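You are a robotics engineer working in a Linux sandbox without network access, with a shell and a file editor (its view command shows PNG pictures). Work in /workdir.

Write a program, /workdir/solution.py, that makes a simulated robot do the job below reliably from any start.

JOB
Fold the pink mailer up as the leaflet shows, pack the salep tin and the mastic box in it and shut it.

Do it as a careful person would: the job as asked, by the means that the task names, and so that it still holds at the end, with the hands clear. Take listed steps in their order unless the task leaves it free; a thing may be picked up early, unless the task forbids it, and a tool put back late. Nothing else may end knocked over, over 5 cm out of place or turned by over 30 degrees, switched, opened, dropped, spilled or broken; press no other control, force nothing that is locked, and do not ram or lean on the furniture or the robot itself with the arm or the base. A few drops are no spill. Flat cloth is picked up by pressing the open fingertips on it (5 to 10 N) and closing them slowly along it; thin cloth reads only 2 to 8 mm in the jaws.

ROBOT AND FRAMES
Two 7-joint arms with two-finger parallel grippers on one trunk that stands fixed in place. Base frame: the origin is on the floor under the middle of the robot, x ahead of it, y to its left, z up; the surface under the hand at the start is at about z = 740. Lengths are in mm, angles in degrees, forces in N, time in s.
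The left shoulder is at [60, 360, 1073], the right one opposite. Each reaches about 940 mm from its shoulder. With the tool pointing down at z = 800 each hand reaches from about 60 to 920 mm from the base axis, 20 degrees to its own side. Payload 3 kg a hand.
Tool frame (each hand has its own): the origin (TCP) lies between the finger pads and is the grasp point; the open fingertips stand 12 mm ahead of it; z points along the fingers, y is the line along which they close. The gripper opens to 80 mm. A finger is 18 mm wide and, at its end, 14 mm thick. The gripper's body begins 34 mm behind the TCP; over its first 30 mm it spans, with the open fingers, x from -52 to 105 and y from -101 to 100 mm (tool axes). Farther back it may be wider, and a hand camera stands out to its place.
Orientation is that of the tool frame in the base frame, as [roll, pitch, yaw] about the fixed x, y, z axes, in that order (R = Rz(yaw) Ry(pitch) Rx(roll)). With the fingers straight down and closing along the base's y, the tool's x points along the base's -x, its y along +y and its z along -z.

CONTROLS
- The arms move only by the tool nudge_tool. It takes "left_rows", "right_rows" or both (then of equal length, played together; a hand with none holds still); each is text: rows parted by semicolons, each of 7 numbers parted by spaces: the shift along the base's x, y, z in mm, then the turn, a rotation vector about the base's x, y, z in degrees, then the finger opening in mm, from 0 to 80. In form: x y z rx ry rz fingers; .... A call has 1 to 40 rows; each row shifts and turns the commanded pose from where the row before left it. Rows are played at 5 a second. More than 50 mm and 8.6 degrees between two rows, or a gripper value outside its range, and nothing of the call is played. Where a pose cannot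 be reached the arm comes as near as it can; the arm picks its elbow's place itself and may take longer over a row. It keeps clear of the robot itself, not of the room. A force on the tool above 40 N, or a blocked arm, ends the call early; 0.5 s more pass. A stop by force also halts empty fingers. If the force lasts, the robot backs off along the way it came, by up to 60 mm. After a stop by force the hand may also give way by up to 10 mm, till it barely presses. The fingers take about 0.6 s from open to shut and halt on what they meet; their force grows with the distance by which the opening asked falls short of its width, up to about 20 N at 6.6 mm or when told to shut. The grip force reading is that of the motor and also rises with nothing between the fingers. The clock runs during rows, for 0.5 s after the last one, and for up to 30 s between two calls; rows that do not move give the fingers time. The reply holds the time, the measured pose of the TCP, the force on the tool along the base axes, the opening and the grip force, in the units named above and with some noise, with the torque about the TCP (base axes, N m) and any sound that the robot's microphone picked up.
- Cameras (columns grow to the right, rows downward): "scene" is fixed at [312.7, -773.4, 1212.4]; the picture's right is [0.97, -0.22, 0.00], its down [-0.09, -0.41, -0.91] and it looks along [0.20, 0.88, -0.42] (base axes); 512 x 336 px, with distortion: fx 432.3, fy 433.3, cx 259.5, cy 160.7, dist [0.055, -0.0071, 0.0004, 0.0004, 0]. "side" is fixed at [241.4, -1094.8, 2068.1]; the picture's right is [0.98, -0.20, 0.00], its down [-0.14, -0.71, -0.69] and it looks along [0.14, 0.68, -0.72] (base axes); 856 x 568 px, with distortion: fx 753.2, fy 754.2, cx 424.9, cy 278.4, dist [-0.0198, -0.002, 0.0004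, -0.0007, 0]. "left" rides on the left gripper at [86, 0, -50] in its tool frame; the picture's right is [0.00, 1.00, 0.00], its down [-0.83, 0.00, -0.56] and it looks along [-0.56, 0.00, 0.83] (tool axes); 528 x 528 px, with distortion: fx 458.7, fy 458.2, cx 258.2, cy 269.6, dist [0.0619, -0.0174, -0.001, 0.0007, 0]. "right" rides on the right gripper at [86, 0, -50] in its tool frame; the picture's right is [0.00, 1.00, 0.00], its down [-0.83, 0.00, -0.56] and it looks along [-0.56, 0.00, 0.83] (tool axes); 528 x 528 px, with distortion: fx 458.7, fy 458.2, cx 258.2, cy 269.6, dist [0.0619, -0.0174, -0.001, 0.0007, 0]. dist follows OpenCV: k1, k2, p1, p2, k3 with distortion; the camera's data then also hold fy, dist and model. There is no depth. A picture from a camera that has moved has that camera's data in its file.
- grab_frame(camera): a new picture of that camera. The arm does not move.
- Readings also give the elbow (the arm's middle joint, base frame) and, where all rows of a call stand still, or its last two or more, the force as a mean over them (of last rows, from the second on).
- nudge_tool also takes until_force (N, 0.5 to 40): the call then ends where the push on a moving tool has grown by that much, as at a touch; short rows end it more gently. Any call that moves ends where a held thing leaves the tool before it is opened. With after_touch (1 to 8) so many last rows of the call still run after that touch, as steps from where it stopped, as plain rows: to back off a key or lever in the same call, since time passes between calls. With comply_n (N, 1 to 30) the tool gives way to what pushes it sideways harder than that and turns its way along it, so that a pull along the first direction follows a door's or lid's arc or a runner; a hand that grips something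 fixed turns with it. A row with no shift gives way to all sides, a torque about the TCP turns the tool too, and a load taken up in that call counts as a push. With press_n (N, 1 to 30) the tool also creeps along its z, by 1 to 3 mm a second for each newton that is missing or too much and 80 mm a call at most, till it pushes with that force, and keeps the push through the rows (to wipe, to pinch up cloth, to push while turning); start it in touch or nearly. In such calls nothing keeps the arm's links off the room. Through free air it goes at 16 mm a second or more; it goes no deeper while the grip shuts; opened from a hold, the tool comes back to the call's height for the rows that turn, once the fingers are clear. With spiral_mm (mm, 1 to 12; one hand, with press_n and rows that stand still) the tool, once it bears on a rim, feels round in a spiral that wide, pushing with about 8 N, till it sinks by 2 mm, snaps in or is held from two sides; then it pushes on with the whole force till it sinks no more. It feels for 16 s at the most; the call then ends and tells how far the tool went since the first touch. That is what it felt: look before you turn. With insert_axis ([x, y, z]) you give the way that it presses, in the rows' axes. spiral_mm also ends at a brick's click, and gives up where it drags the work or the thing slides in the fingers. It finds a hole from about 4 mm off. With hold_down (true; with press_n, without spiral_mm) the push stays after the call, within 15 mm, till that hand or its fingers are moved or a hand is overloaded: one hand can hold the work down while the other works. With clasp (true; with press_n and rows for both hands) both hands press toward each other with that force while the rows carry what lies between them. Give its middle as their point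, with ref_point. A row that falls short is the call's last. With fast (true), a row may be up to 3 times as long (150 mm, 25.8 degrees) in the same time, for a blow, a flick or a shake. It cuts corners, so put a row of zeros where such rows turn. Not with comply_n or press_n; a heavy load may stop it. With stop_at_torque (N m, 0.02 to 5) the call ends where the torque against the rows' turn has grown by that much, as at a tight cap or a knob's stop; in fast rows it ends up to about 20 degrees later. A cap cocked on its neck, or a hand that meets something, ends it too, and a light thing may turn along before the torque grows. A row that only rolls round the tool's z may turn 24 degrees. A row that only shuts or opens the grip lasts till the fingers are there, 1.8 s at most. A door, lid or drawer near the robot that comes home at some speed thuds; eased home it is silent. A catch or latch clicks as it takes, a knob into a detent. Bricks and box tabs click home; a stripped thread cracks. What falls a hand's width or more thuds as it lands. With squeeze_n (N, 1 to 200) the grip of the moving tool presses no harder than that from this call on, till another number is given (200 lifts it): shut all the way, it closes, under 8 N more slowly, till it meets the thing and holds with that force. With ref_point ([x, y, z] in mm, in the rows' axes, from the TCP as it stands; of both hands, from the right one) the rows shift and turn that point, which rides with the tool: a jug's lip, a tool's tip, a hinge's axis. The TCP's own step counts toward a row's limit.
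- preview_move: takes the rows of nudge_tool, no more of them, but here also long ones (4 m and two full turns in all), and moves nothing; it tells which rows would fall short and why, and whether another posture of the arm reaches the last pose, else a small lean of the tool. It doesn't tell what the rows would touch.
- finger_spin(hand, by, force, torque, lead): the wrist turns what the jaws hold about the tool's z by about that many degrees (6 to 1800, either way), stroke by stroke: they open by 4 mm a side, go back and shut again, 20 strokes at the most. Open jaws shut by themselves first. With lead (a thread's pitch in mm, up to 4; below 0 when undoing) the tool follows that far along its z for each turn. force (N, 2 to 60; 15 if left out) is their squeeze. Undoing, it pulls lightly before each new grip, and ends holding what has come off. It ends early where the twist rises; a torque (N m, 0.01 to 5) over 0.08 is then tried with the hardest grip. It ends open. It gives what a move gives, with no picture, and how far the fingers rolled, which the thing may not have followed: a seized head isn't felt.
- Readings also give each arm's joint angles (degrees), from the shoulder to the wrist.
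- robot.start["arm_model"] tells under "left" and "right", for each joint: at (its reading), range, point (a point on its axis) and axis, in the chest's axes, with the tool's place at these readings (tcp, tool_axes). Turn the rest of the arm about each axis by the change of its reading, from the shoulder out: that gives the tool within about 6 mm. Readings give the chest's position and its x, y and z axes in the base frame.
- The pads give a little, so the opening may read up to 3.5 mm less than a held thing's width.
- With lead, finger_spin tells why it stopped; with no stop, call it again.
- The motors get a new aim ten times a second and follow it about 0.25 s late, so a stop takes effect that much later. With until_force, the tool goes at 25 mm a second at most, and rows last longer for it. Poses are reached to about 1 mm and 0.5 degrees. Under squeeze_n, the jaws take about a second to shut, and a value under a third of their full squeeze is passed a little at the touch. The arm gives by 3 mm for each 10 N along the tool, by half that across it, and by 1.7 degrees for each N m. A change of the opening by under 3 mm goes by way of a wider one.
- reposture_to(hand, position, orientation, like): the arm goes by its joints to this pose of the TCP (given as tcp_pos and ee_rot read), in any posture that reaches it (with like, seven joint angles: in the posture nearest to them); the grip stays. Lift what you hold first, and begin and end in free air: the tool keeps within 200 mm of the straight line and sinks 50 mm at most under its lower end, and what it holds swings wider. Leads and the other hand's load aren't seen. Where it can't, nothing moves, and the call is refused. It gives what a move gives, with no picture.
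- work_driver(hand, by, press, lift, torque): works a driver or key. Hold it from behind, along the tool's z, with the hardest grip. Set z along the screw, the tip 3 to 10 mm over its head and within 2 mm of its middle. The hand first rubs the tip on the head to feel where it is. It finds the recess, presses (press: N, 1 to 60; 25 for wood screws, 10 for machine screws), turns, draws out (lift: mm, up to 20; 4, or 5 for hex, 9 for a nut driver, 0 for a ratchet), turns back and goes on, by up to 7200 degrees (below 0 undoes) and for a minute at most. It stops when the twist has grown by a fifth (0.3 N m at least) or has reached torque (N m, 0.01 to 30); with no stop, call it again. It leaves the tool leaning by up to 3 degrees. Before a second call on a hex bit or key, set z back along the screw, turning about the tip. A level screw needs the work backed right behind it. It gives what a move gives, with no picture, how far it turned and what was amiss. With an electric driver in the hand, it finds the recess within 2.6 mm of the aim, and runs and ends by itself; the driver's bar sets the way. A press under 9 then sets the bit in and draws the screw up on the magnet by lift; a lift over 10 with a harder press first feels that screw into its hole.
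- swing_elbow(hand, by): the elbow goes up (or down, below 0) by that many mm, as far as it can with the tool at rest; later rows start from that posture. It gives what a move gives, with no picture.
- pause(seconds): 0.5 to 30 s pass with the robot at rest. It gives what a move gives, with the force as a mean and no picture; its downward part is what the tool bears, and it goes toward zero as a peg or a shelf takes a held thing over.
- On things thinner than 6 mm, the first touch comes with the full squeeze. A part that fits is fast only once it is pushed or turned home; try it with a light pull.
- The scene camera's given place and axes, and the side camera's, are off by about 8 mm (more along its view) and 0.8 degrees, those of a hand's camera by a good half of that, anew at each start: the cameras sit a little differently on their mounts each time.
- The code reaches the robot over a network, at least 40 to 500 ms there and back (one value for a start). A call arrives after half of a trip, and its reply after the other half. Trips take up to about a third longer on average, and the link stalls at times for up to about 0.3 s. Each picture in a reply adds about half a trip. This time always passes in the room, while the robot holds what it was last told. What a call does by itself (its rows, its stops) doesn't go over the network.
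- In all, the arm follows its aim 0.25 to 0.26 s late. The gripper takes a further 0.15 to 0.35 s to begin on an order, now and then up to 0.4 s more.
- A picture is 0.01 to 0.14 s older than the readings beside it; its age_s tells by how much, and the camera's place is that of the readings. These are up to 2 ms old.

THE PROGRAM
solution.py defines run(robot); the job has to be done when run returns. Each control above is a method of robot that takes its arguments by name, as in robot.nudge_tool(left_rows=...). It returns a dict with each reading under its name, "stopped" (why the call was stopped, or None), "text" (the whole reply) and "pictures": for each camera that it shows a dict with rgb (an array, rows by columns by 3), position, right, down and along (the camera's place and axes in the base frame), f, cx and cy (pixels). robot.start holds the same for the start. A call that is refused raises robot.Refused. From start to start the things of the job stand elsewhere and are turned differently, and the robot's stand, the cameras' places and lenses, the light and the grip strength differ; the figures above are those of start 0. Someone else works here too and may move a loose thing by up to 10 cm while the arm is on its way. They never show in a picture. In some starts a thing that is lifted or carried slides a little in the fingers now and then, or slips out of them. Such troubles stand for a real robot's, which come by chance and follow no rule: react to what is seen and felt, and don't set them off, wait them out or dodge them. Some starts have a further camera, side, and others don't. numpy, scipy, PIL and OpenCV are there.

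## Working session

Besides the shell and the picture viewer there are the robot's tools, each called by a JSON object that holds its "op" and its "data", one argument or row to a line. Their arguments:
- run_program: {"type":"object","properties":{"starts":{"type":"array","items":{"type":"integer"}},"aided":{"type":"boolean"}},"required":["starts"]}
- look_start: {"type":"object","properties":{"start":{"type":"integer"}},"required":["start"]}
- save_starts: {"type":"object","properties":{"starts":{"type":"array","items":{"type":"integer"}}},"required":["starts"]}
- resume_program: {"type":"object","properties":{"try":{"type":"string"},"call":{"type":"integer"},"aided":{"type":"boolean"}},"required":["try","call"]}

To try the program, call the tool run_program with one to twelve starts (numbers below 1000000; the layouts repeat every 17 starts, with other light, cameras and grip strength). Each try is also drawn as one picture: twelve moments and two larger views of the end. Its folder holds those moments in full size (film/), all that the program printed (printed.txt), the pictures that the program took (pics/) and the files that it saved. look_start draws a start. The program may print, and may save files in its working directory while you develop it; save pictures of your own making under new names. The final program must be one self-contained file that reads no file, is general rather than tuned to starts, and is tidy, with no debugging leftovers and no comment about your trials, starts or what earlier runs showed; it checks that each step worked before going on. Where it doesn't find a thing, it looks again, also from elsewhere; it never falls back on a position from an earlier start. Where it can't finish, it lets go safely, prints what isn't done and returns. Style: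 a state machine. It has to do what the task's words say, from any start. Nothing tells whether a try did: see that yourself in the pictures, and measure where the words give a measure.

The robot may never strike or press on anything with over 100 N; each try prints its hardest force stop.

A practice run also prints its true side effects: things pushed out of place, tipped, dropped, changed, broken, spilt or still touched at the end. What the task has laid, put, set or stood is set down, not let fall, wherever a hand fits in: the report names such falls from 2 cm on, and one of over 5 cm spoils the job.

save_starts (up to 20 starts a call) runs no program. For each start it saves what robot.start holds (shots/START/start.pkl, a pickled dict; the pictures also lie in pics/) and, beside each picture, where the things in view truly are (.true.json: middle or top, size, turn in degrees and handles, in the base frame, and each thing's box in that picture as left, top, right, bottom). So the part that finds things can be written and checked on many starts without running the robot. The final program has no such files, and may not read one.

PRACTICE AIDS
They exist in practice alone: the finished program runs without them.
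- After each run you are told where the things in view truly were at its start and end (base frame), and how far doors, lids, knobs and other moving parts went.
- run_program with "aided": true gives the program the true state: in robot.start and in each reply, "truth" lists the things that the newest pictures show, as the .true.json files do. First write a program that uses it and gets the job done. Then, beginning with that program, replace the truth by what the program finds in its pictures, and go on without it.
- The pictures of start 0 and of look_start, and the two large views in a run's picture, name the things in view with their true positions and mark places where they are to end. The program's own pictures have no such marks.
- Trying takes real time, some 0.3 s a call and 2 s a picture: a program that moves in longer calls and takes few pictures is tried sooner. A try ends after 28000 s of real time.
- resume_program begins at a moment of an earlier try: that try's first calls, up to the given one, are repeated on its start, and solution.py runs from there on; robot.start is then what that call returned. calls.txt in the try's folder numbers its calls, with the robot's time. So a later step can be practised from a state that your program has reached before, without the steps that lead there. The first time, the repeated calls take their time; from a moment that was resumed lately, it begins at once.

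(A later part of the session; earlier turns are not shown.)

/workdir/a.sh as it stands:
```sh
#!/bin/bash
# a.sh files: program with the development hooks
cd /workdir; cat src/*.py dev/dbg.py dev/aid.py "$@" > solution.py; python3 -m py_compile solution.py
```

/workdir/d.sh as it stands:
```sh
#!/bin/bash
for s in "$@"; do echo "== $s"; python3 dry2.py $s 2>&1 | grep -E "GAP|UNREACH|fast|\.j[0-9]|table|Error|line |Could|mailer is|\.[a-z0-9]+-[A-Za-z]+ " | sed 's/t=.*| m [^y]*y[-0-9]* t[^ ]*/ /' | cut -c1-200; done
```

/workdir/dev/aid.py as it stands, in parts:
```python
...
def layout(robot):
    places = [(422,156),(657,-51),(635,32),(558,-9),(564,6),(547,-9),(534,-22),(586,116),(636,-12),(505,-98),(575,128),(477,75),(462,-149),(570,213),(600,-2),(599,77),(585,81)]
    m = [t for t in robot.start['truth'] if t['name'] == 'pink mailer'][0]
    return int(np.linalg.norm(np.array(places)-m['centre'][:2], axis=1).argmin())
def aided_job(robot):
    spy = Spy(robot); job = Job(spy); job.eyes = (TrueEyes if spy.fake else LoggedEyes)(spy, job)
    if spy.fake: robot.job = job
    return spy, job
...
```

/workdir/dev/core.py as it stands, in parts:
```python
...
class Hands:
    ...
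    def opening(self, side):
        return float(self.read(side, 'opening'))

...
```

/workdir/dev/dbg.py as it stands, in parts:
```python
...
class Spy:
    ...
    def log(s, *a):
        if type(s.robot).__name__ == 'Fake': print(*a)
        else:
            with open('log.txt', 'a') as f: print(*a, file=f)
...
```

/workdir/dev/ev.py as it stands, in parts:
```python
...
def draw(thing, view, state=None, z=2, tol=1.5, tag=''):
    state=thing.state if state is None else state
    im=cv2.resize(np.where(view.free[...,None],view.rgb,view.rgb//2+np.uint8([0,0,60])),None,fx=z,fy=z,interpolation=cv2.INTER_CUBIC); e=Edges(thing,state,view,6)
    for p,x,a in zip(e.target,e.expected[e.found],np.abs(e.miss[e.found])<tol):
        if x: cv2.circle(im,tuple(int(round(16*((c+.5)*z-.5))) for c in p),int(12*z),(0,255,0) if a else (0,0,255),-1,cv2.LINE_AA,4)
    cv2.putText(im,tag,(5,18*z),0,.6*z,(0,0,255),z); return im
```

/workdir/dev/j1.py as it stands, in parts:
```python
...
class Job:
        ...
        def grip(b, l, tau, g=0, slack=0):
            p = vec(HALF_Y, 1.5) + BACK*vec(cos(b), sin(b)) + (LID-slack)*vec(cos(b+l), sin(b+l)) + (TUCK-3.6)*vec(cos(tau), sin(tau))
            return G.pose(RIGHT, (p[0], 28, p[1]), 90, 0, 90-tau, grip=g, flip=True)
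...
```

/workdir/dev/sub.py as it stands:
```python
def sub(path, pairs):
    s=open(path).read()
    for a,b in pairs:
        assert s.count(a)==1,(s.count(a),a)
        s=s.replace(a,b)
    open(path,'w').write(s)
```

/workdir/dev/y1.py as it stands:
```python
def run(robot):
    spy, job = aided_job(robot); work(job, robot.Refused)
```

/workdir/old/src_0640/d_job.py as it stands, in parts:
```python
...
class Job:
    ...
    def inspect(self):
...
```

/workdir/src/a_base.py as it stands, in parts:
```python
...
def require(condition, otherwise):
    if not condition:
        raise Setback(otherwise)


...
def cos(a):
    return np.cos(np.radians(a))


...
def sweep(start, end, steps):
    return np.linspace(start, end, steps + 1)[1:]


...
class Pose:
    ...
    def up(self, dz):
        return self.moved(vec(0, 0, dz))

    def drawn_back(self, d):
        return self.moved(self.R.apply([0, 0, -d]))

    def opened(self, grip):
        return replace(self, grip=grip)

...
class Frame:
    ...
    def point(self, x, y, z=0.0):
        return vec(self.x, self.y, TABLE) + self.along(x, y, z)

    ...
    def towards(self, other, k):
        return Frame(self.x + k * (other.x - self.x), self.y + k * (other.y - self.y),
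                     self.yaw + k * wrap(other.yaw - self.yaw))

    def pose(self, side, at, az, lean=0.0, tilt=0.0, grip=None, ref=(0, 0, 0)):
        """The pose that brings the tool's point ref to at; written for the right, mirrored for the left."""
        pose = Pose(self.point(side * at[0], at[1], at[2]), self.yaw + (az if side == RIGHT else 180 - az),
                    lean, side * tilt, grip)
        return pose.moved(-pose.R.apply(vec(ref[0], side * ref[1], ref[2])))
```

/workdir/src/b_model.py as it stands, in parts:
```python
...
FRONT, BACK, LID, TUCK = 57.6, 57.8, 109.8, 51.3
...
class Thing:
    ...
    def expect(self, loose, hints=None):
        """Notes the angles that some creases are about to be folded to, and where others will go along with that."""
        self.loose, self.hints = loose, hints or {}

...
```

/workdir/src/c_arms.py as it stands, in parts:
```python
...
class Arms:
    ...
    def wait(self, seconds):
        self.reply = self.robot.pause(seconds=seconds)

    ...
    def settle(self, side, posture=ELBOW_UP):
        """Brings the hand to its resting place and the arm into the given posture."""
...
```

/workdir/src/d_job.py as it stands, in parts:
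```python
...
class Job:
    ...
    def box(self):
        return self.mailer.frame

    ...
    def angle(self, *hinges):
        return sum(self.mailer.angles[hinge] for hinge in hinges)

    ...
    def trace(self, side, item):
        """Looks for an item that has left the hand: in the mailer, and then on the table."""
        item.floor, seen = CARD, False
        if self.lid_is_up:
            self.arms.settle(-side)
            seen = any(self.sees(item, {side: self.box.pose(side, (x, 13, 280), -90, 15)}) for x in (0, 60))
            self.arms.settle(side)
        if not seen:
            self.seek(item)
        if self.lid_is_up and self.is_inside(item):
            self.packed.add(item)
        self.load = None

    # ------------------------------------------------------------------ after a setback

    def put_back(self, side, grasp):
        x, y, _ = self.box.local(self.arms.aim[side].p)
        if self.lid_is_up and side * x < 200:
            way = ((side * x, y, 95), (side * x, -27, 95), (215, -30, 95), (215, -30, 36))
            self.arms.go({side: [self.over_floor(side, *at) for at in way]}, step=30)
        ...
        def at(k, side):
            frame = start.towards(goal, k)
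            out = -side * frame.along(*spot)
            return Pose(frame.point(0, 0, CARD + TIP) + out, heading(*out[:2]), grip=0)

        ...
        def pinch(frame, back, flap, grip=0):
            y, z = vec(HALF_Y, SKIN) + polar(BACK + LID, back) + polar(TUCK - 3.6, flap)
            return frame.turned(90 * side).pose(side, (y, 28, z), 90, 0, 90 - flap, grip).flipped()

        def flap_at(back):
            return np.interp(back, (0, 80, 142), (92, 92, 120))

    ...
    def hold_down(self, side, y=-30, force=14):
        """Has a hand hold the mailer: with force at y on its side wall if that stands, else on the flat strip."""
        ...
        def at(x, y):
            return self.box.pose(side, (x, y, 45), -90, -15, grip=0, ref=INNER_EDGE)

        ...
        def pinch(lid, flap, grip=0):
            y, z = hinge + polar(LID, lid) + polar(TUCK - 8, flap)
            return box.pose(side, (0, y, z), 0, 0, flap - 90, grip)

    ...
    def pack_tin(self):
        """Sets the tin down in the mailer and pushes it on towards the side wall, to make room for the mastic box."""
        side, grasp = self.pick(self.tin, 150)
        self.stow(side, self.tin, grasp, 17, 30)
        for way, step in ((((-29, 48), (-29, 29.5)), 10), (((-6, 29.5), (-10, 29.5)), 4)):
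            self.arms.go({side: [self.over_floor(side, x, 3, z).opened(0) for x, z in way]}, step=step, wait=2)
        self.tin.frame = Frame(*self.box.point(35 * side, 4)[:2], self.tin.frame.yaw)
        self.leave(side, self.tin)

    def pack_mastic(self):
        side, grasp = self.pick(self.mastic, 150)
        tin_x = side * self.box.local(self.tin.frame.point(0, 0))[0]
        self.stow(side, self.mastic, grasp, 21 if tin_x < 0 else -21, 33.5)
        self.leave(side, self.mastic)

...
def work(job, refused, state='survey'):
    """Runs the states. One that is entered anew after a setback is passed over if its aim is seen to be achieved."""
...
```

View /workdir/pics/m.png

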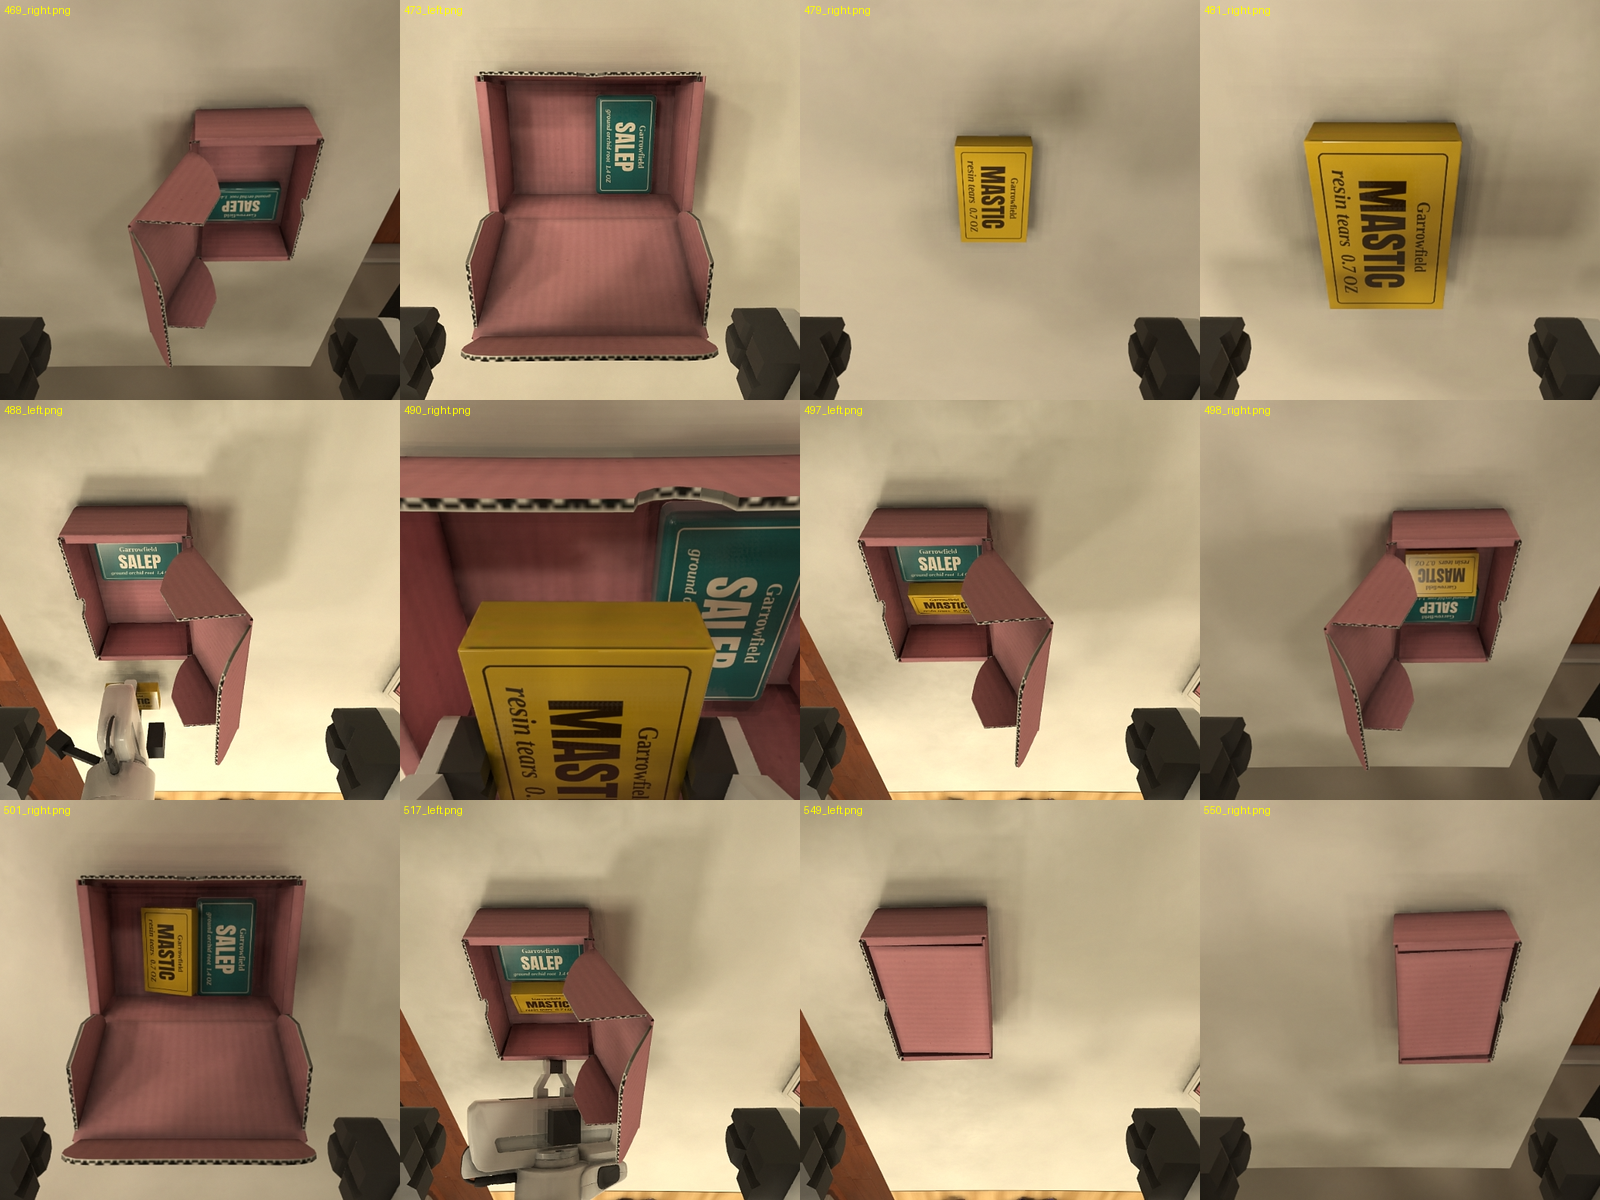

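```bash
cd /workdir && cat > solution.py <<'EOF'
def run(robot):
    print(robot.start['text'])
    raise SystemExit('probe only')
EOF
cat dev/y5.py; cat dd.sh; sed -n 1,80p dry2.py
```

```text
def run(robot):
    spy, job = aided_job(robot); n = layout(robot)
    aborts = {5: [9], 12: [10, 10], 15: [4, 8], 3: [11]}.get(n, [])
    go, seen, shut, began = job.arms.go, [0], job.steer_lid, []
    def spied(ways, **kw):
        go(ways, **kw)
        if inspect.stack(0)[1].function == 'advance':
            seen[0] += 1
            if aborts and seen[0] == aborts[0]: aborts.pop(0); raise Setback('INJECTED')
    def counted():
        seen[0] = 0; began.append(1); shut()
    job.arms.go, job.steer_lid = spied, counted
    if n in (13, 14):
        name = 'first wing' if n == 13 else 'second wing'; old = STATES[name]; grip, count = job.arms.grip, [0]
        STATES[name] = replace(old, achieved=lambda j: old.achieved(j) or not began)
        def press(side, opening, wait=2, **kw):
            if wait == 28:
                count[0] += 1
                if count[0] == n-12: opening, wait = (28, 6) if n == 13 else (23, 10)
            grip(side, opening, wait, **kw)
        job.arms.grip = press
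    work(job, robot.Refused)
#!/bin/bash
# dd.sh STARTS: compact dry run
export OMP_NUM_THREADS=1 OPENBLAS_NUM_THREADS=1
printf "%s\n" "$@" | xargs -P2 -I{} sh -c './d.sh {} > /tmp/d{}.txt'
for s in "$@"; do cat /tmp/d$s.txt | grep -v -E " [lr].cam-table 1[0-9]@[0-9]*$" | sed -E 's/:[0-9]+ +/ /; s/@[0-9]+//g' | awk '{k=$0; sub(/^#[0-9]+ /,"",k); if(k!=p) printf "%s | ", $0; p=k} END{print ""}' | cut -c1-${W:-420}; done
"""dry2.py START: plays solution.py on a kinematic stand-in and reports clearances."""
import sys, pickle, json, copy; sys.path.insert(0,'dev')
from model import *
from model import _PTS
EDGES=[240,380,450,305,300,354,293,293,390,300,293,307,248,280,430,353,396]
class Refused(Exception): pass
NS={}
class Fake:
    Refused=Refused
    def __init__(s,n):
        s.start=pickle.load(open('shots/%d/start.pkl'%n,'rb')); s.edge=EDGES[n]; s.t=0; s.trace=[]; s.n=0
        T={t['name']:t for c in ('scene','side') for t in json.load(open('shots/%d/pics/000_%s.true.json'%(n,c)))['things'] if t['name'] in('pink mailer','salep tin','mastic box')}
        s.truth=list(T.values()); s.start['truth']=s.truth
        s.P={h:[np.array(s.start[h+'_tcp_pos'],float),Rot.from_euler('xyz',s.start[h+'_ee_rot'],degrees=True),s.start[h+'_opening']] for h in ARMS}
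        s.q={h:np.radians(s.start[h+'_joint angles']) for h in ARMS}
    def reply(s,txt=''):
        r=dict(clock=s.t,stopped=None,text=txt,truth=s.truth,pictures=s.start['pictures'])
        for h,(p,R,g) in s.P.items():
            r.update({h+'_tcp_pos':p.tolist(),h+'_ee_rot':R.as_euler('xyz',degrees=True).tolist(),h+'_opening':g,h+'_force':[0,0,30],h+'_grip_force':0,h+'_wrist_torque':[0,0,0],h+'_joint angles':np.degrees(s.q[h]).tolist()})
        return r
    def reposture_to(s,hand,position,orientation,like):
        R=Rot.from_euler('xyz',orientation,degrees=True); s.P[hand]=[np.array(position),R,s.P[hand][2]]; s.n+=1
        s.q[hand]=ARMS[hand].near(np.radians(like),np.array(position),R.as_matrix()); return s.reply()
    def grab_frame(s,camera): s.n+=1; return s.reply()
    def pause(s,seconds): s.n+=1; s.t+=seconds; return s.reply()
    def nudge_tool(s,**kw):
        rows={h:np.array([[float(v) for v in r.split()] for r in kw[h+'_rows'].split(';')]) for h in ARMS if h+'_rows' in kw}
        n=len(next(iter(rows.values()))); assert n<=40; worst={}; s.n+=1
        def note(k,v,txt):
            if k not in worst or v<worst[k][0]: worst[k]=(v,txt)
        m=s.job.mailer; K=NS['KEYS']; pts=[]
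        if m.frame:
            o=np.array([m.frame.x,m.frame.y,740.]); Q=Rot.from_euler('z',m.frame.yaw,degrees=True)
            for A in (m.angles,{**m.angles,**m.hints,**m.loose}):
                pts.append({k:o+Q.apply(_PTS[k]@R.T+t) for k,(R,t) in fold({k:A[v] for k,v in K.items()}).items()})
        for i in range(n):
            for h,R in rows.items():
                assert np.linalg.norm(R[i,:3])<=50.01 and np.linalg.norm(R[i,3:6])<=8.6 and 0<=R[i,6]<=80, R[i]
                for k in range(3):
                    s.P[h]=[s.P[h][0]+R[i,:3]/3,Rot.from_rotvec(R[i,3:6]/3,degrees=True)*s.P[h][1],R[i,6]]
                    q=ARMS[h].step(s.q[h],s.P[h][0],s.P[h][1].as_matrix()); dq=np.degrees(np.abs(q-s.q[h]).max())*3; s.q[h]=q
                    if dq>25: note(h+'v',-dq,'%s.fast %.0f@%d'%(h[0],dq,i))
                    if abs(np.degrees(q[5]))<12: note(h+'s',abs(q[5]),'%s.j6=%.0f@%d'%(h[0],np.degrees(q[5]),i))
            if i%3 and i<n-1: continue
            H={h:Hand(h,*s.P[h],s.q[h],True) for h in ARMS}
            d=hand_gap(H['left'],H['right'])
            if d[0]<(5 if 'hub' in d[1]+d[2] else 12): note('gap',d[0],'GAP %.0f %s/%s@%d'%(*d,i))
            for h in rows:
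                a=H[h]; mg=np.degrees(np.minimum(a.q-ARMS[h].rng[:,0],ARMS[h].rng[:,1]-a.q))
                if a.ep>1 or a.er>.5: note(h+'u',-a.ep,'UNREACH %s %.0f %.0f@%d'%(h[0],a.ep,a.er,i))
                if mg.min()<5: note(h+'j',mg.min(),'%s.j%d=%.0f@%d'%(h[0],mg.argmin()+1,np.degrees(a.q[mg.argmin()]),i))
                lo=a.lowest(s.edge)
                if lo[0]<10: note(h+'t',lo[0],'%s.%s-table %.0f@%d'%(h[0],lo[1],lo[0],i))
                for k in (pts[0] if pts else ()):
                    D=[a.part_dist(p[k]) for p in pts]
                    for part in D[0]:
                        d=max(x[part] for x in D)
                        if part not in('tip','shank') and d-1.5<5: note(h+k,d,'%s.%s-%s %.0f@%d'%(h[0],part,k,d-1.5,i))
                for it in (s.job.tin,s.job.mastic):
                    if it.frame:
                        P=np.array([it.frame.point(x,y,17) for x in np.linspace(-47,47,7) for y in (-28,0,28)])
                        for part,d in a.part_dist(P).items():
                            if part not in('tip','shank') and d<6: note(h+it.name,d,'%s.%s-ITEM %.0f@%d'%(h[0],part,d,i))
        s.t+=n*.2+.8
        return s.reply('; '.join(v[1] for v in worst.values()))
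exec(compile(open('solution.py').read(),'solution.py','exec'),NS)
_rq=NS['require']; NS['require']=lambda c,m:_rq(c,m) if 'look afterwards' in m else None; NS['Arms'].bear=lambda *a,**k:None; NS['Job'].crease_wall=lambda *a:None
NS['run'](Fake(int(sys.argv[1])))
```

{"op": "resume_program", "data": {
  "try": "061_start221",
  "call": 160
}}

```text
start 221: the program crashed; ended at 315 s after 0 calls; force stops 1, the hardest at 40 N; side effects: parcel left inner is still touched; picture: runs/063_start221/film.png
truly, at the start (base frame, mm): pink mailer middle [422.0, 156.0, 741.0], turned -135.0 degrees; salep tin middle [363.0, 364.0, 748.0], turned -112.0 degrees; pink mailer inside top [425.0, 153.0, 743.0], turned -135.0 degrees; mastic box middle [492.0, -273.0, 748.0], turned 178.0 degrees; pink mailer left inner wall middle [551.0, 284.0, 741.0], turned to 0.0 degrees (shut 90.0, open 0.0); pink mailer left wall top middle [528.0, 261.0, 741.0], turned to 0.0 degrees (shut 90.0, open 0.0); pink mailer left front ear middle [440.0, 293.0, 741.0], turned to -0.0 degrees (shut 90.0, open 0.0); pink mailer left outer wall middle [505.0, 239.0, 741.0], turned to -0.0 degrees (shut 90.0, open 0.0); pink mailer left back ear middle [559.0, 173.0, 741.0], turned to 0.0 degrees (shut 90.0, open 0.0); pink mailer front wall middle [362.0, 216.0, 741.0], turned to 0.0 degrees (shut 90.0, open 0.0); pink mailer tuck flap middle [598.0, -21.0, 741.0], turned to -0.0 degrees (shut 90.0, open 0.0); pink mailer back wall middle [482.0, 95.0, 741.0], turned to -0.0 degrees (shut 90.0, open 0.0); pink mailer left lid wing middle [612.0, 104.0, 741.0], turned to 0.0 degrees (shut 90.0, open 0.0); pink mailer right lid wing middle [472.0, -34.0, 741.0], turned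 to 0.0 degrees (shut 90.0, open 0.0); pink mailer lid middle [541.0, 36.0, 741.0], turned to -0.0 degrees (shut 90.0, open 0.0); mailer leaflet middle [892.0, 56.0, 873.0], turned -81.0 degrees
truly, at the end (base frame, mm): pink mailer middle [490.0, -59.0, 742.0], turned -90.0 degrees; salep tin middle [363.0, 364.0, 748.0], turned -112.0 degrees; pink mailer inside top [494.0, -59.0, 743.0], turned -90.0 degrees; mastic box middle [533.0, -379.0, 748.0], turned 180.0 degrees; pink mailer left inner wall middle [490.0, 123.0, 741.0], turned to 0.2 degrees (shut 90.0, open 0.0); pink mailer left wall top middle [490.0, 91.0, 741.0], turned to -0.1 degrees (shut 90.0, open 0.0); pink mailer left outer wall middle [490.0, 58.0, 742.0], turned to -0.2 degrees (shut 90.0, open 0.0); pink mailer left front ear middle [427.0, 50.0, 769.0], turned to -12.1 degrees (shut 90.0, open 0.0); pink mailer left back ear middle [574.0, 51.0, 742.0], turned to 0.4 degrees (shut 90.0, open 0.0); pink mailer tuck flap middle [727.0, -59.0, 764.0], turned to 60.2 degrees (shut 90.0, open 0.0); pink mailer lid middle [659.0, -59.0, 742.0], turned to 0.3 degrees (shut 90.0, open 0.0); pink mailer left lid wing middle [660.0, 39.0, 742.0], turned to 0.2 degrees (shut 90.0, open 0.0); pink mailer back wall middle [576.0, -59.0, 742.0], turned to -0.2 degrees (shut 90.0, open 0.0); pink mailer front wall middle [432.0, -59.0, 770.0], turned to 87.6 degrees (shut 90.0, open 0.0); pink mailer right lid wing middle [660.0, -157.0, 742.0], turned to 1.0 degrees (shut 90.0, open 0.0); pink mailer right back ear middle [574.0, -169.0, 742.0], turned to 0.4 degrees (shut 90.0, open 0.0)
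truly, parts that move: pink mailer left inner wall turns from 90 (shut) to 0 (open) degrees: 0 at the start, 0 to 0.3 on the way, 0.2 at the end; pink mailer left wall top turns from 90 (shut) to 0 (open) degrees: 0 at the start, -0.1 to 0.4 on the way, -0.1 at the end; pink mailer left front ear turns from 90 (shut) to 0 (open) degrees: -0 at the start, -27.7 to -0 on the way, -12.1 at the end; pink mailer left outer wall turns from 90 (shut) to 0 (open) degrees: -0 at the start, -0.2 to 0.6 on the way, -0.2 at the end; pink mailer left back ear turns from 90 (shut) to 0 (open) degrees: 0 at the start, 0 to 0.4 on the way, 0.4 at the end; pink mailer front wall turns from 90 (shut) to 0 (open) degrees: 0 at the start, 0 to 148.1 on the way, 87.6 at the end; pink mailer tuck flap turns from 90 (shut) to 0 (open) degrees: -0 at the start, -0 to 118.9 on the way, 60.2 at the end; pink mailer back wall turns from 90 (shut) to 0 (open) degrees: -0 at the start, -0.2 to 4 on the way, -0.2 at the end
clock: 314.9
left_tcp_pos: [492.0, 125.0, 757.2]
left_ee_rot: [179.9, 19.8, 90.1]
left_force: [0.7, 0.4, 15.6]
left_mean force: [0.85, -0.08, 16.07]
left_wrist_torque: [0.05, 0.18, 0.01]
left_opening: 70.1
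left_grip_force: 0.0
left_joint angles: [-13.8, 35.8, 34.4, 140.5, -2.0, 3.5, -73.6]
left_elbow: [303.6, 371.7, 1288.9]
right_tcp_pos: [663.1, -33.7, 909.4]
right_ee_rot: [-177.6, 0.0, -90.0]
right_force: [0.1, 0.5, 0.3]
right_mean force: [-0.11, -0.02, -0.32]
right_wrist_torque: [0.02, -0.01, 0.0]
right_opening: 0.0
right_grip_force: 32.6
right_joint angles: [7.9, 35.7, 24.2, 95.8, -19.5, 50.5, -49.8]
right_elbow: [299.9, -292.9, 1284.1]
left joints allow a turn about the tool's z of: [190.0, -240.0]
chest position: [-0.1, -0.0, 1072.9]
chest axes: [[1.0, 0.0, 0.0002], [0.0, 1.0, 0.0001], [-0.0002, -0.0001, 1.0]]
stops so far: 1, the hardest at 40 N
probe only
```

{"op": "resume_program", "data": {
  "try": "061_start221",
  "call": 182
}}

```text
start 221: the program crashed; ended at 362 s after 0 calls; force stops 0; side effects: none; picture: runs/064_start221/film.png
truly, at the start (base frame, mm): pink mailer middle [422.0, 156.0, 741.0], turned -135.0 degrees; salep tin middle [363.0, 364.0, 748.0], turned -112.0 degrees; pink mailer inside top [425.0, 153.0, 743.0], turned -135.0 degrees; mastic box middle [492.0, -273.0, 748.0], turned 178.0 degrees; pink mailer left inner wall middle [551.0, 284.0, 741.0], turned to 0.0 degrees (shut 90.0, open 0.0); pink mailer left wall top middle [528.0, 261.0, 741.0], turned to 0.0 degrees (shut 90.0, open 0.0); pink mailer left front ear middle [440.0, 293.0, 741.0], turned to -0.0 degrees (shut 90.0, open 0.0); pink mailer left outer wall middle [505.0, 239.0, 741.0], turned to -0.0 degrees (shut 90.0, open 0.0); pink mailer left back ear middle [559.0, 173.0, 741.0], turned to 0.0 degrees (shut 90.0, open 0.0); pink mailer front wall middle [362.0, 216.0, 741.0], turned to 0.0 degrees (shut 90.0, open 0.0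); pink mailer tuck flap middle [598.0, -21.0, 741.0], turned to -0.0 degrees (shut 90.0, open 0.0); pink mailer back wall middle [482.0, 95.0, 741.0], turned to -0.0 degrees (shut 90.0, open 0.0); pink mailer left lid wing middle [612.0, 104.0, 741.0], turned to 0.0 degrees (shut 90.0, open 0.0); pink mailer right lid wing middle [472.0, -34.0, 741.0], turned to 0.0 degrees (shut 90.0, open 0.0); pink mailer lid middle [541.0, 36.0, 741.0], turned to -0.0 degrees (shut 90.0, open 0.0); mailer leaflet middle [892.0, 56.0, 873.0], turned -81.0 degrees
truly, at the end (base frame, mm): pink mailer middle [490.0, -59.0, 742.0], turned -90.0 degrees; salep tin middle [363.0, 364.0, 748.0], turned -112.0 degrees; pink mailer inside top [494.0, -59.0, 743.0], turned -90.0 degrees; mastic box middle [533.0, -379.0, 748.0], turned 180.0 degrees; pink mailer tuck flap middle [726.0, -58.0, 764.0], turned to 60.2 degrees (shut 90.0, open 0.0); pink mailer lid middle [659.0, -59.0, 742.0], turned to 0.3 degrees (shut 90.0, open 0.0); pink mailer left lid wing middle [660.0, 40.0, 742.0], turned to 0.2 degrees (shut 90.0, open 0.0); pink mailer right lid wing middle [660.0, -157.0, 742.0], turned to 1.0 degrees (shut 90.0, open 0.0); pink mailer back wall middle [575.0, -59.0, 742.0], turned to -0.1 degrees (shut 90.0, open 0.0); mailer leaflet middle [892.0, 56.0, 873.0], turned -81.0 degrees; pink mailer left back ear middle [574.0, 51.0, 742.0], turned to 0.4 degrees (shut 90.0, open 0.0); pink mailer right back ear middle [574.0, -169.0, 742.0], turned to 0.4 degrees (shut 90.0, open 0.0); pink mailer left outer wall middle [489.0, 59.0, 742.0], turned to -0.1 degrees (shut 90.0, open 0.0); pink mailer right outer wall middle [490.0, -176.0, 742.0], turned to 0.1 degrees (shut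 90.0, open 0.0); pink mailer left wall top middle [489.0, 91.0, 742.0], turned to -0.1 degrees (shut 90.0, open 0.0); pink mailer right wall top middle [490.0, -209.0, 742.0], turned to 0.1 degrees (shut 90.0, open 0.0)
truly, parts that move: pink mailer left inner wall turns from 90 (shut) to 0 (open) degrees: 0 at the start, 0 to 0.3 on the way, 0.2 at the end; pink mailer left wall top turns from 90 (shut) to 0 (open) degrees: 0 at the start, -0.1 to 0 on the way, -0.1 at the end; pink mailer left front ear turns from 90 (shut) to 0 (open) degrees: -0 at the start, -12.1 to -0 on the way, -12.1 at the end; pink mailer left outer wall turns from 90 (shut) to 0 (open) degrees: -0 at the start, -0.2 to -0 on the way, -0.1 at the end; pink mailer left back ear turns from 90 (shut) to 0 (open) degrees: 0 at the start, 0 to 0.4 on the way, 0.4 at the end; pink mailer front wall turns from 90 (shut) to 0 (open) degrees: 0 at the start, 0 to 87.6 on the way, 87.5 at the end; pink mailer tuck flap turns from 90 (shut) to 0 (open) degrees: -0 at the start, -0 to 60.2 on the way, 60.2 at the end; pink mailer back wall turns from 90 (shut) to 0 (open) degrees: -0 at the start, -0.2 to -0 on the way, -0.1 at the end
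clock: 362.1
left_tcp_pos: [539.8, 330.1, 970.3]
left_ee_rot: [179.9, 0.0, 89.9]
left_force: [-0.3, 0.5, -0.2]
left_wrist_torque: [-0.01, 0.0, 0.03]
left_opening: 79.8
left_grip_force: 0.0
left_joint angles: [-9.4, -3.3, 12.9, 138.7, 1.1, 44.4, -87.4]
left_elbow: [124.1, 352.1, 1393.7]
right_tcp_pos: [727.0, -56.4, 846.1]
right_ee_rot: [158.6, 0.1, -90.1]
right_force: [-0.3, -0.4, 0.3]
right_wrist_torque: [-0.01, -0.01, 0.02]
right_opening: 40.1
right_grip_force: 0.1
right_joint angles: [19.4, 75.9, 9.6, 26.8, -0.9, 97.2, -66.4]
right_elbow: [362.8, -240.9, 1072.5]
right hand out of reach, approached as far as the arm can: row 7 (row 7: the arm is stretched; short by 42.0 mm and 3.0 degrees)
right joints allow a turn about the tool's z of: [190.0, -140.0]
chest position: [-0.0, 0.1, 1072.9]
chest axes: [[1.0, 0.0, 0.0001], [0.0, 1.0, 0.0], [-0.0001, 0.0, 1.0]]
stops so far: 1, the hardest at 40 N
probe only
```

```bash
cd /workdir && python3 - <<'EOF'
import sys; sys.path.insert(0,'dev')
from sub import sub
sub('src/d_job.py', [
("""        arms.settle(-side)
        flap = self.angle('tuck') + 6
        arms.go({side: [pinch(start, 0, flap, 40).drawn_back(45)]})
        arms.go({side: [pinch(start, 0, flap, 40)]}, step=15, wait=1)
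        arms.grip(side, 0, wait=3)
        require(arms.opening(side) > 1.5, 'the fingers missed the tuck flap')
        arms.go({side: [pinch(start.towards(goal, k), 0, np.interp(k, (0, 1 / 3), (flap, 92))).up(5)
                        for k in np.linspace(0, 1, 18)] + [pinch(goal, 0, 92)]}, step=25, wait=1)
        self.mailer.frame = goal
        require(arms.opening(side) > 1.5, 'the tuck flap slipped out of the fingers')
        self.hold_down(-side)
        self.mailer.expect({'back': 77, 'lid': 1, 'tuck': 2})
        arms.go({side: [pinch(goal, a, flap_at(a)) for a in sweep(0, 142, 25)]}, step=20, wait=1)
        arms.wait(6)
""",
"""        def draw(way, step):
            arms.go({side: way}, step=step, wait=1)
            require(arms.opening(side) > 1.5, 'the tuck flap slipped out of the fingers')

        raised = max(0, self.angle('back') + self.angle('lid') * LID / (BACK + LID))
        flap = self.angle('back', 'lid', 'tuck')
        # Where the lid already points away, the arm reaches the flap only with the fingers upright.
        slant = cos(start.yaw) ** 2
        way = [pinch(start.towards(goal, k), raised, np.interp(k, (0, 1 / 3), (flap + 6 * slant, 92)))
               for k in np.linspace(0, 1, 18)]
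        way = [replace(pose, tilt=slant * pose.tilt) for pose in way]
        arms.settle(-side)
        arms.go({side: [way[0].opened(50).drawn_back(45)]})
        arms.go({side: [way[0].opened(50)]}, step=15, wait=1)
        arms.grip(side, 0, wait=3)
        require(arms.opening(side) > 1.5, 'the fingers missed the tuck flap')
        draw([pose.up(5) for pose in way] + [pinch(goal, raised, 92)], step=25)
        self.mailer.frame = goal
        self.hold_down(-side)
        self.mailer.expect({'back': 77, 'lid': 1, 'tuck': 2})
        draw([pinch(goal, a, flap_at(a)) for a in sweep(raised, 142, 25)], step=20)
        arms.wait(6)
"""),
("(((-6, 29.5), (-10, 29.5)), 4)", "(((-3.5, 29.5), (-8, 29.5)), 4)"),
("self.box.point(35 * side, 4)", "self.box.point(37 * side, 4)"),
("21 if tin_x < 0 else -21, 33.5", "22 if tin_x < 0 else -22, 33.5"),
])
EOF
cat > dev/y6.py <<'EOF'
def run(robot):
    spy, job = aided_job(robot); n = layout(robot)
    # (which draw of the try: 0 turn, 1 lift; share of the way)
    slips = {0: [(1, .03)], 1: [(1, .03), (1, .3)], 2: [(0, .7), (1, .5)], 3: [(0, .4), (0, .6)], 4: [(1, .2), (1, .55)], 14: [(0, .85), (1, .62)],
             6: [(1, .72)], 8: [(1, .42)]}.get(n, [])
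    go, tuck = job.arms.go, {0: [.3], 2: [.6], 4: [.85], 6: [.1]}.get(n, [])
    def slip(side, way, share, kw):
        k = max(1, round(share*len(way))); go({side: way[:k]}, **kw); at = job.arms.aim[side]
        go({side: [at.opened(7)]}, wait=3); go({side: [at.opened(7).drawn_back(22)]}); spy.log('INJECTED slip', share)
        go({side: [job.arms.aim[side].opened(0)]}, wait=3); go({side: way[min(k+3, len(way)-1):]}, **kw)
    def spied(ways, **kw):
        f = inspect.stack(0)[1].function; (side, way), *_ = ways.items()
        if f == 'draw' and slips and slips[0][0] == (kw['step'] == 20): slip(side, way, slips.pop(0)[1], kw)
        elif f == 'fold_tuck' and len(way) == 14 and tuck: slip(side, way, tuck.pop(0), kw)
        else: go(ways, **kw)
    job.arms.go = spied
    work(job, robot.Refused)
EOF
./a.sh dev/y1.py && W=1500 ./dd.sh 1 4; ./a.sh dev/y6.py; python3 -c "print([(n, n%17) for n in range(238,256)])"
```

```text
== 1 | #95 views_from l.fast 32 | #98 settle l.fast 35 | #116 crease_back r.fast 26 | #117 crease_back r.l7-LID -8; r.l7-T -22; r.slab-lw -2 | #118 crease_back r.l7-LID -9; r.l7-T -27; r.slab-lw -4 | #119 crease_back r.fast 26 | #126 fold_back_ear r.slab-F 3 | #128 fold_back_ear r.slab-F 4 | #153 fold_back_ear l.slab-F 3 | #155 fold_back_ear l.slab-F 4 | #185 roll_in l.slab-lfe 5 | #191 latch l.slab-lfe 4 | #229 roll_in r.slab-rfe 5 | #235 latch r.slab-rfe 4 | #301 fold_tuck l.slab-T -15 | #303 fold_tuck l.slab-T -7 | #327 stow l.slab-lo 3; l.slab-lt 3; l.slab-li 3; l.slab-ro 4; l.slab-rt 3; l.slab-ri 3 | #330 pack_tin l.slab-ro 2; l.slab-rt 2; l.slab-ri 2 | #331 pack_tin l.slab-lt 2; l.slab-li 2; l.slab-ro 2; l.slab-rt 2; l.slab-ri 2; l.slab-lo 2 | #346 pick r.j6=11 | #347 pick r.j6=9 | #349 carry r.j6=9 | The mailer is folded, packed and shut.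 | 
== 4 | #10 pick l.j6=11 | #12 carry l.j6=12 | #23 pick r.j6=9 | #24 pick r.j6=6 | #26 carry r.j6=7 | #119 hold_down r.j6=10 | #120 hold r.j6=7 | #131 crease_back l.l7-LID -8; l.l7-T -22; l.slab-rw -2 | #132 crease_back l.l7-LID -9; l.l7-T -27; l.slab-rw -4 | #140 fold_back_ear l.slab-F 3; GAP 12 r.fore/l.fore | #142 fold_back_ear l.slab-F 4 | #152 let_go r.j6=7 | #167 fold_back_ear r.slab-F 3 | #169 fold_back_ear r.slab-F 4 | #199 roll_in r.slab-rfe 5 | #205 latch r.slab-rfe 4 | #243 roll_in l.slab-lfe 5 | #249 latch l.slab-lfe 4 | #315 fold_tuck r.slab-T -15 | #317 fold_tuck r.slab-T -7 | #335 carry l.j6=10 | #339 carry l.j6=12 | #341 stow l.slab-lo 3; l.slab-lt 3; l.slab-li 3; l.slab-ro 4; l.slab-rt 3; l.slab-ri 3 | #344 pack_tin l.slab-ro 2; l.slab-rt 2; l.slab-ri 2 | #345 pack_tin l.slab-lt 2; l.slab-li 2; l.slab-ro 2; l.slab-rt 2; l.slab-ri 2; l.slab-lo 2 | The mailer is folded, packed and shut. | 
[(238, 0), (239, 1), (240, 2), (241, 3), (242, 4), (243, 5), (244, 6), (245, 7), (246, 8), (247, 9), (248, 10), (249, 11), (250, 12), (251, 13), (252, 14), (253, 15), (254, 16), (255, 0)]
```

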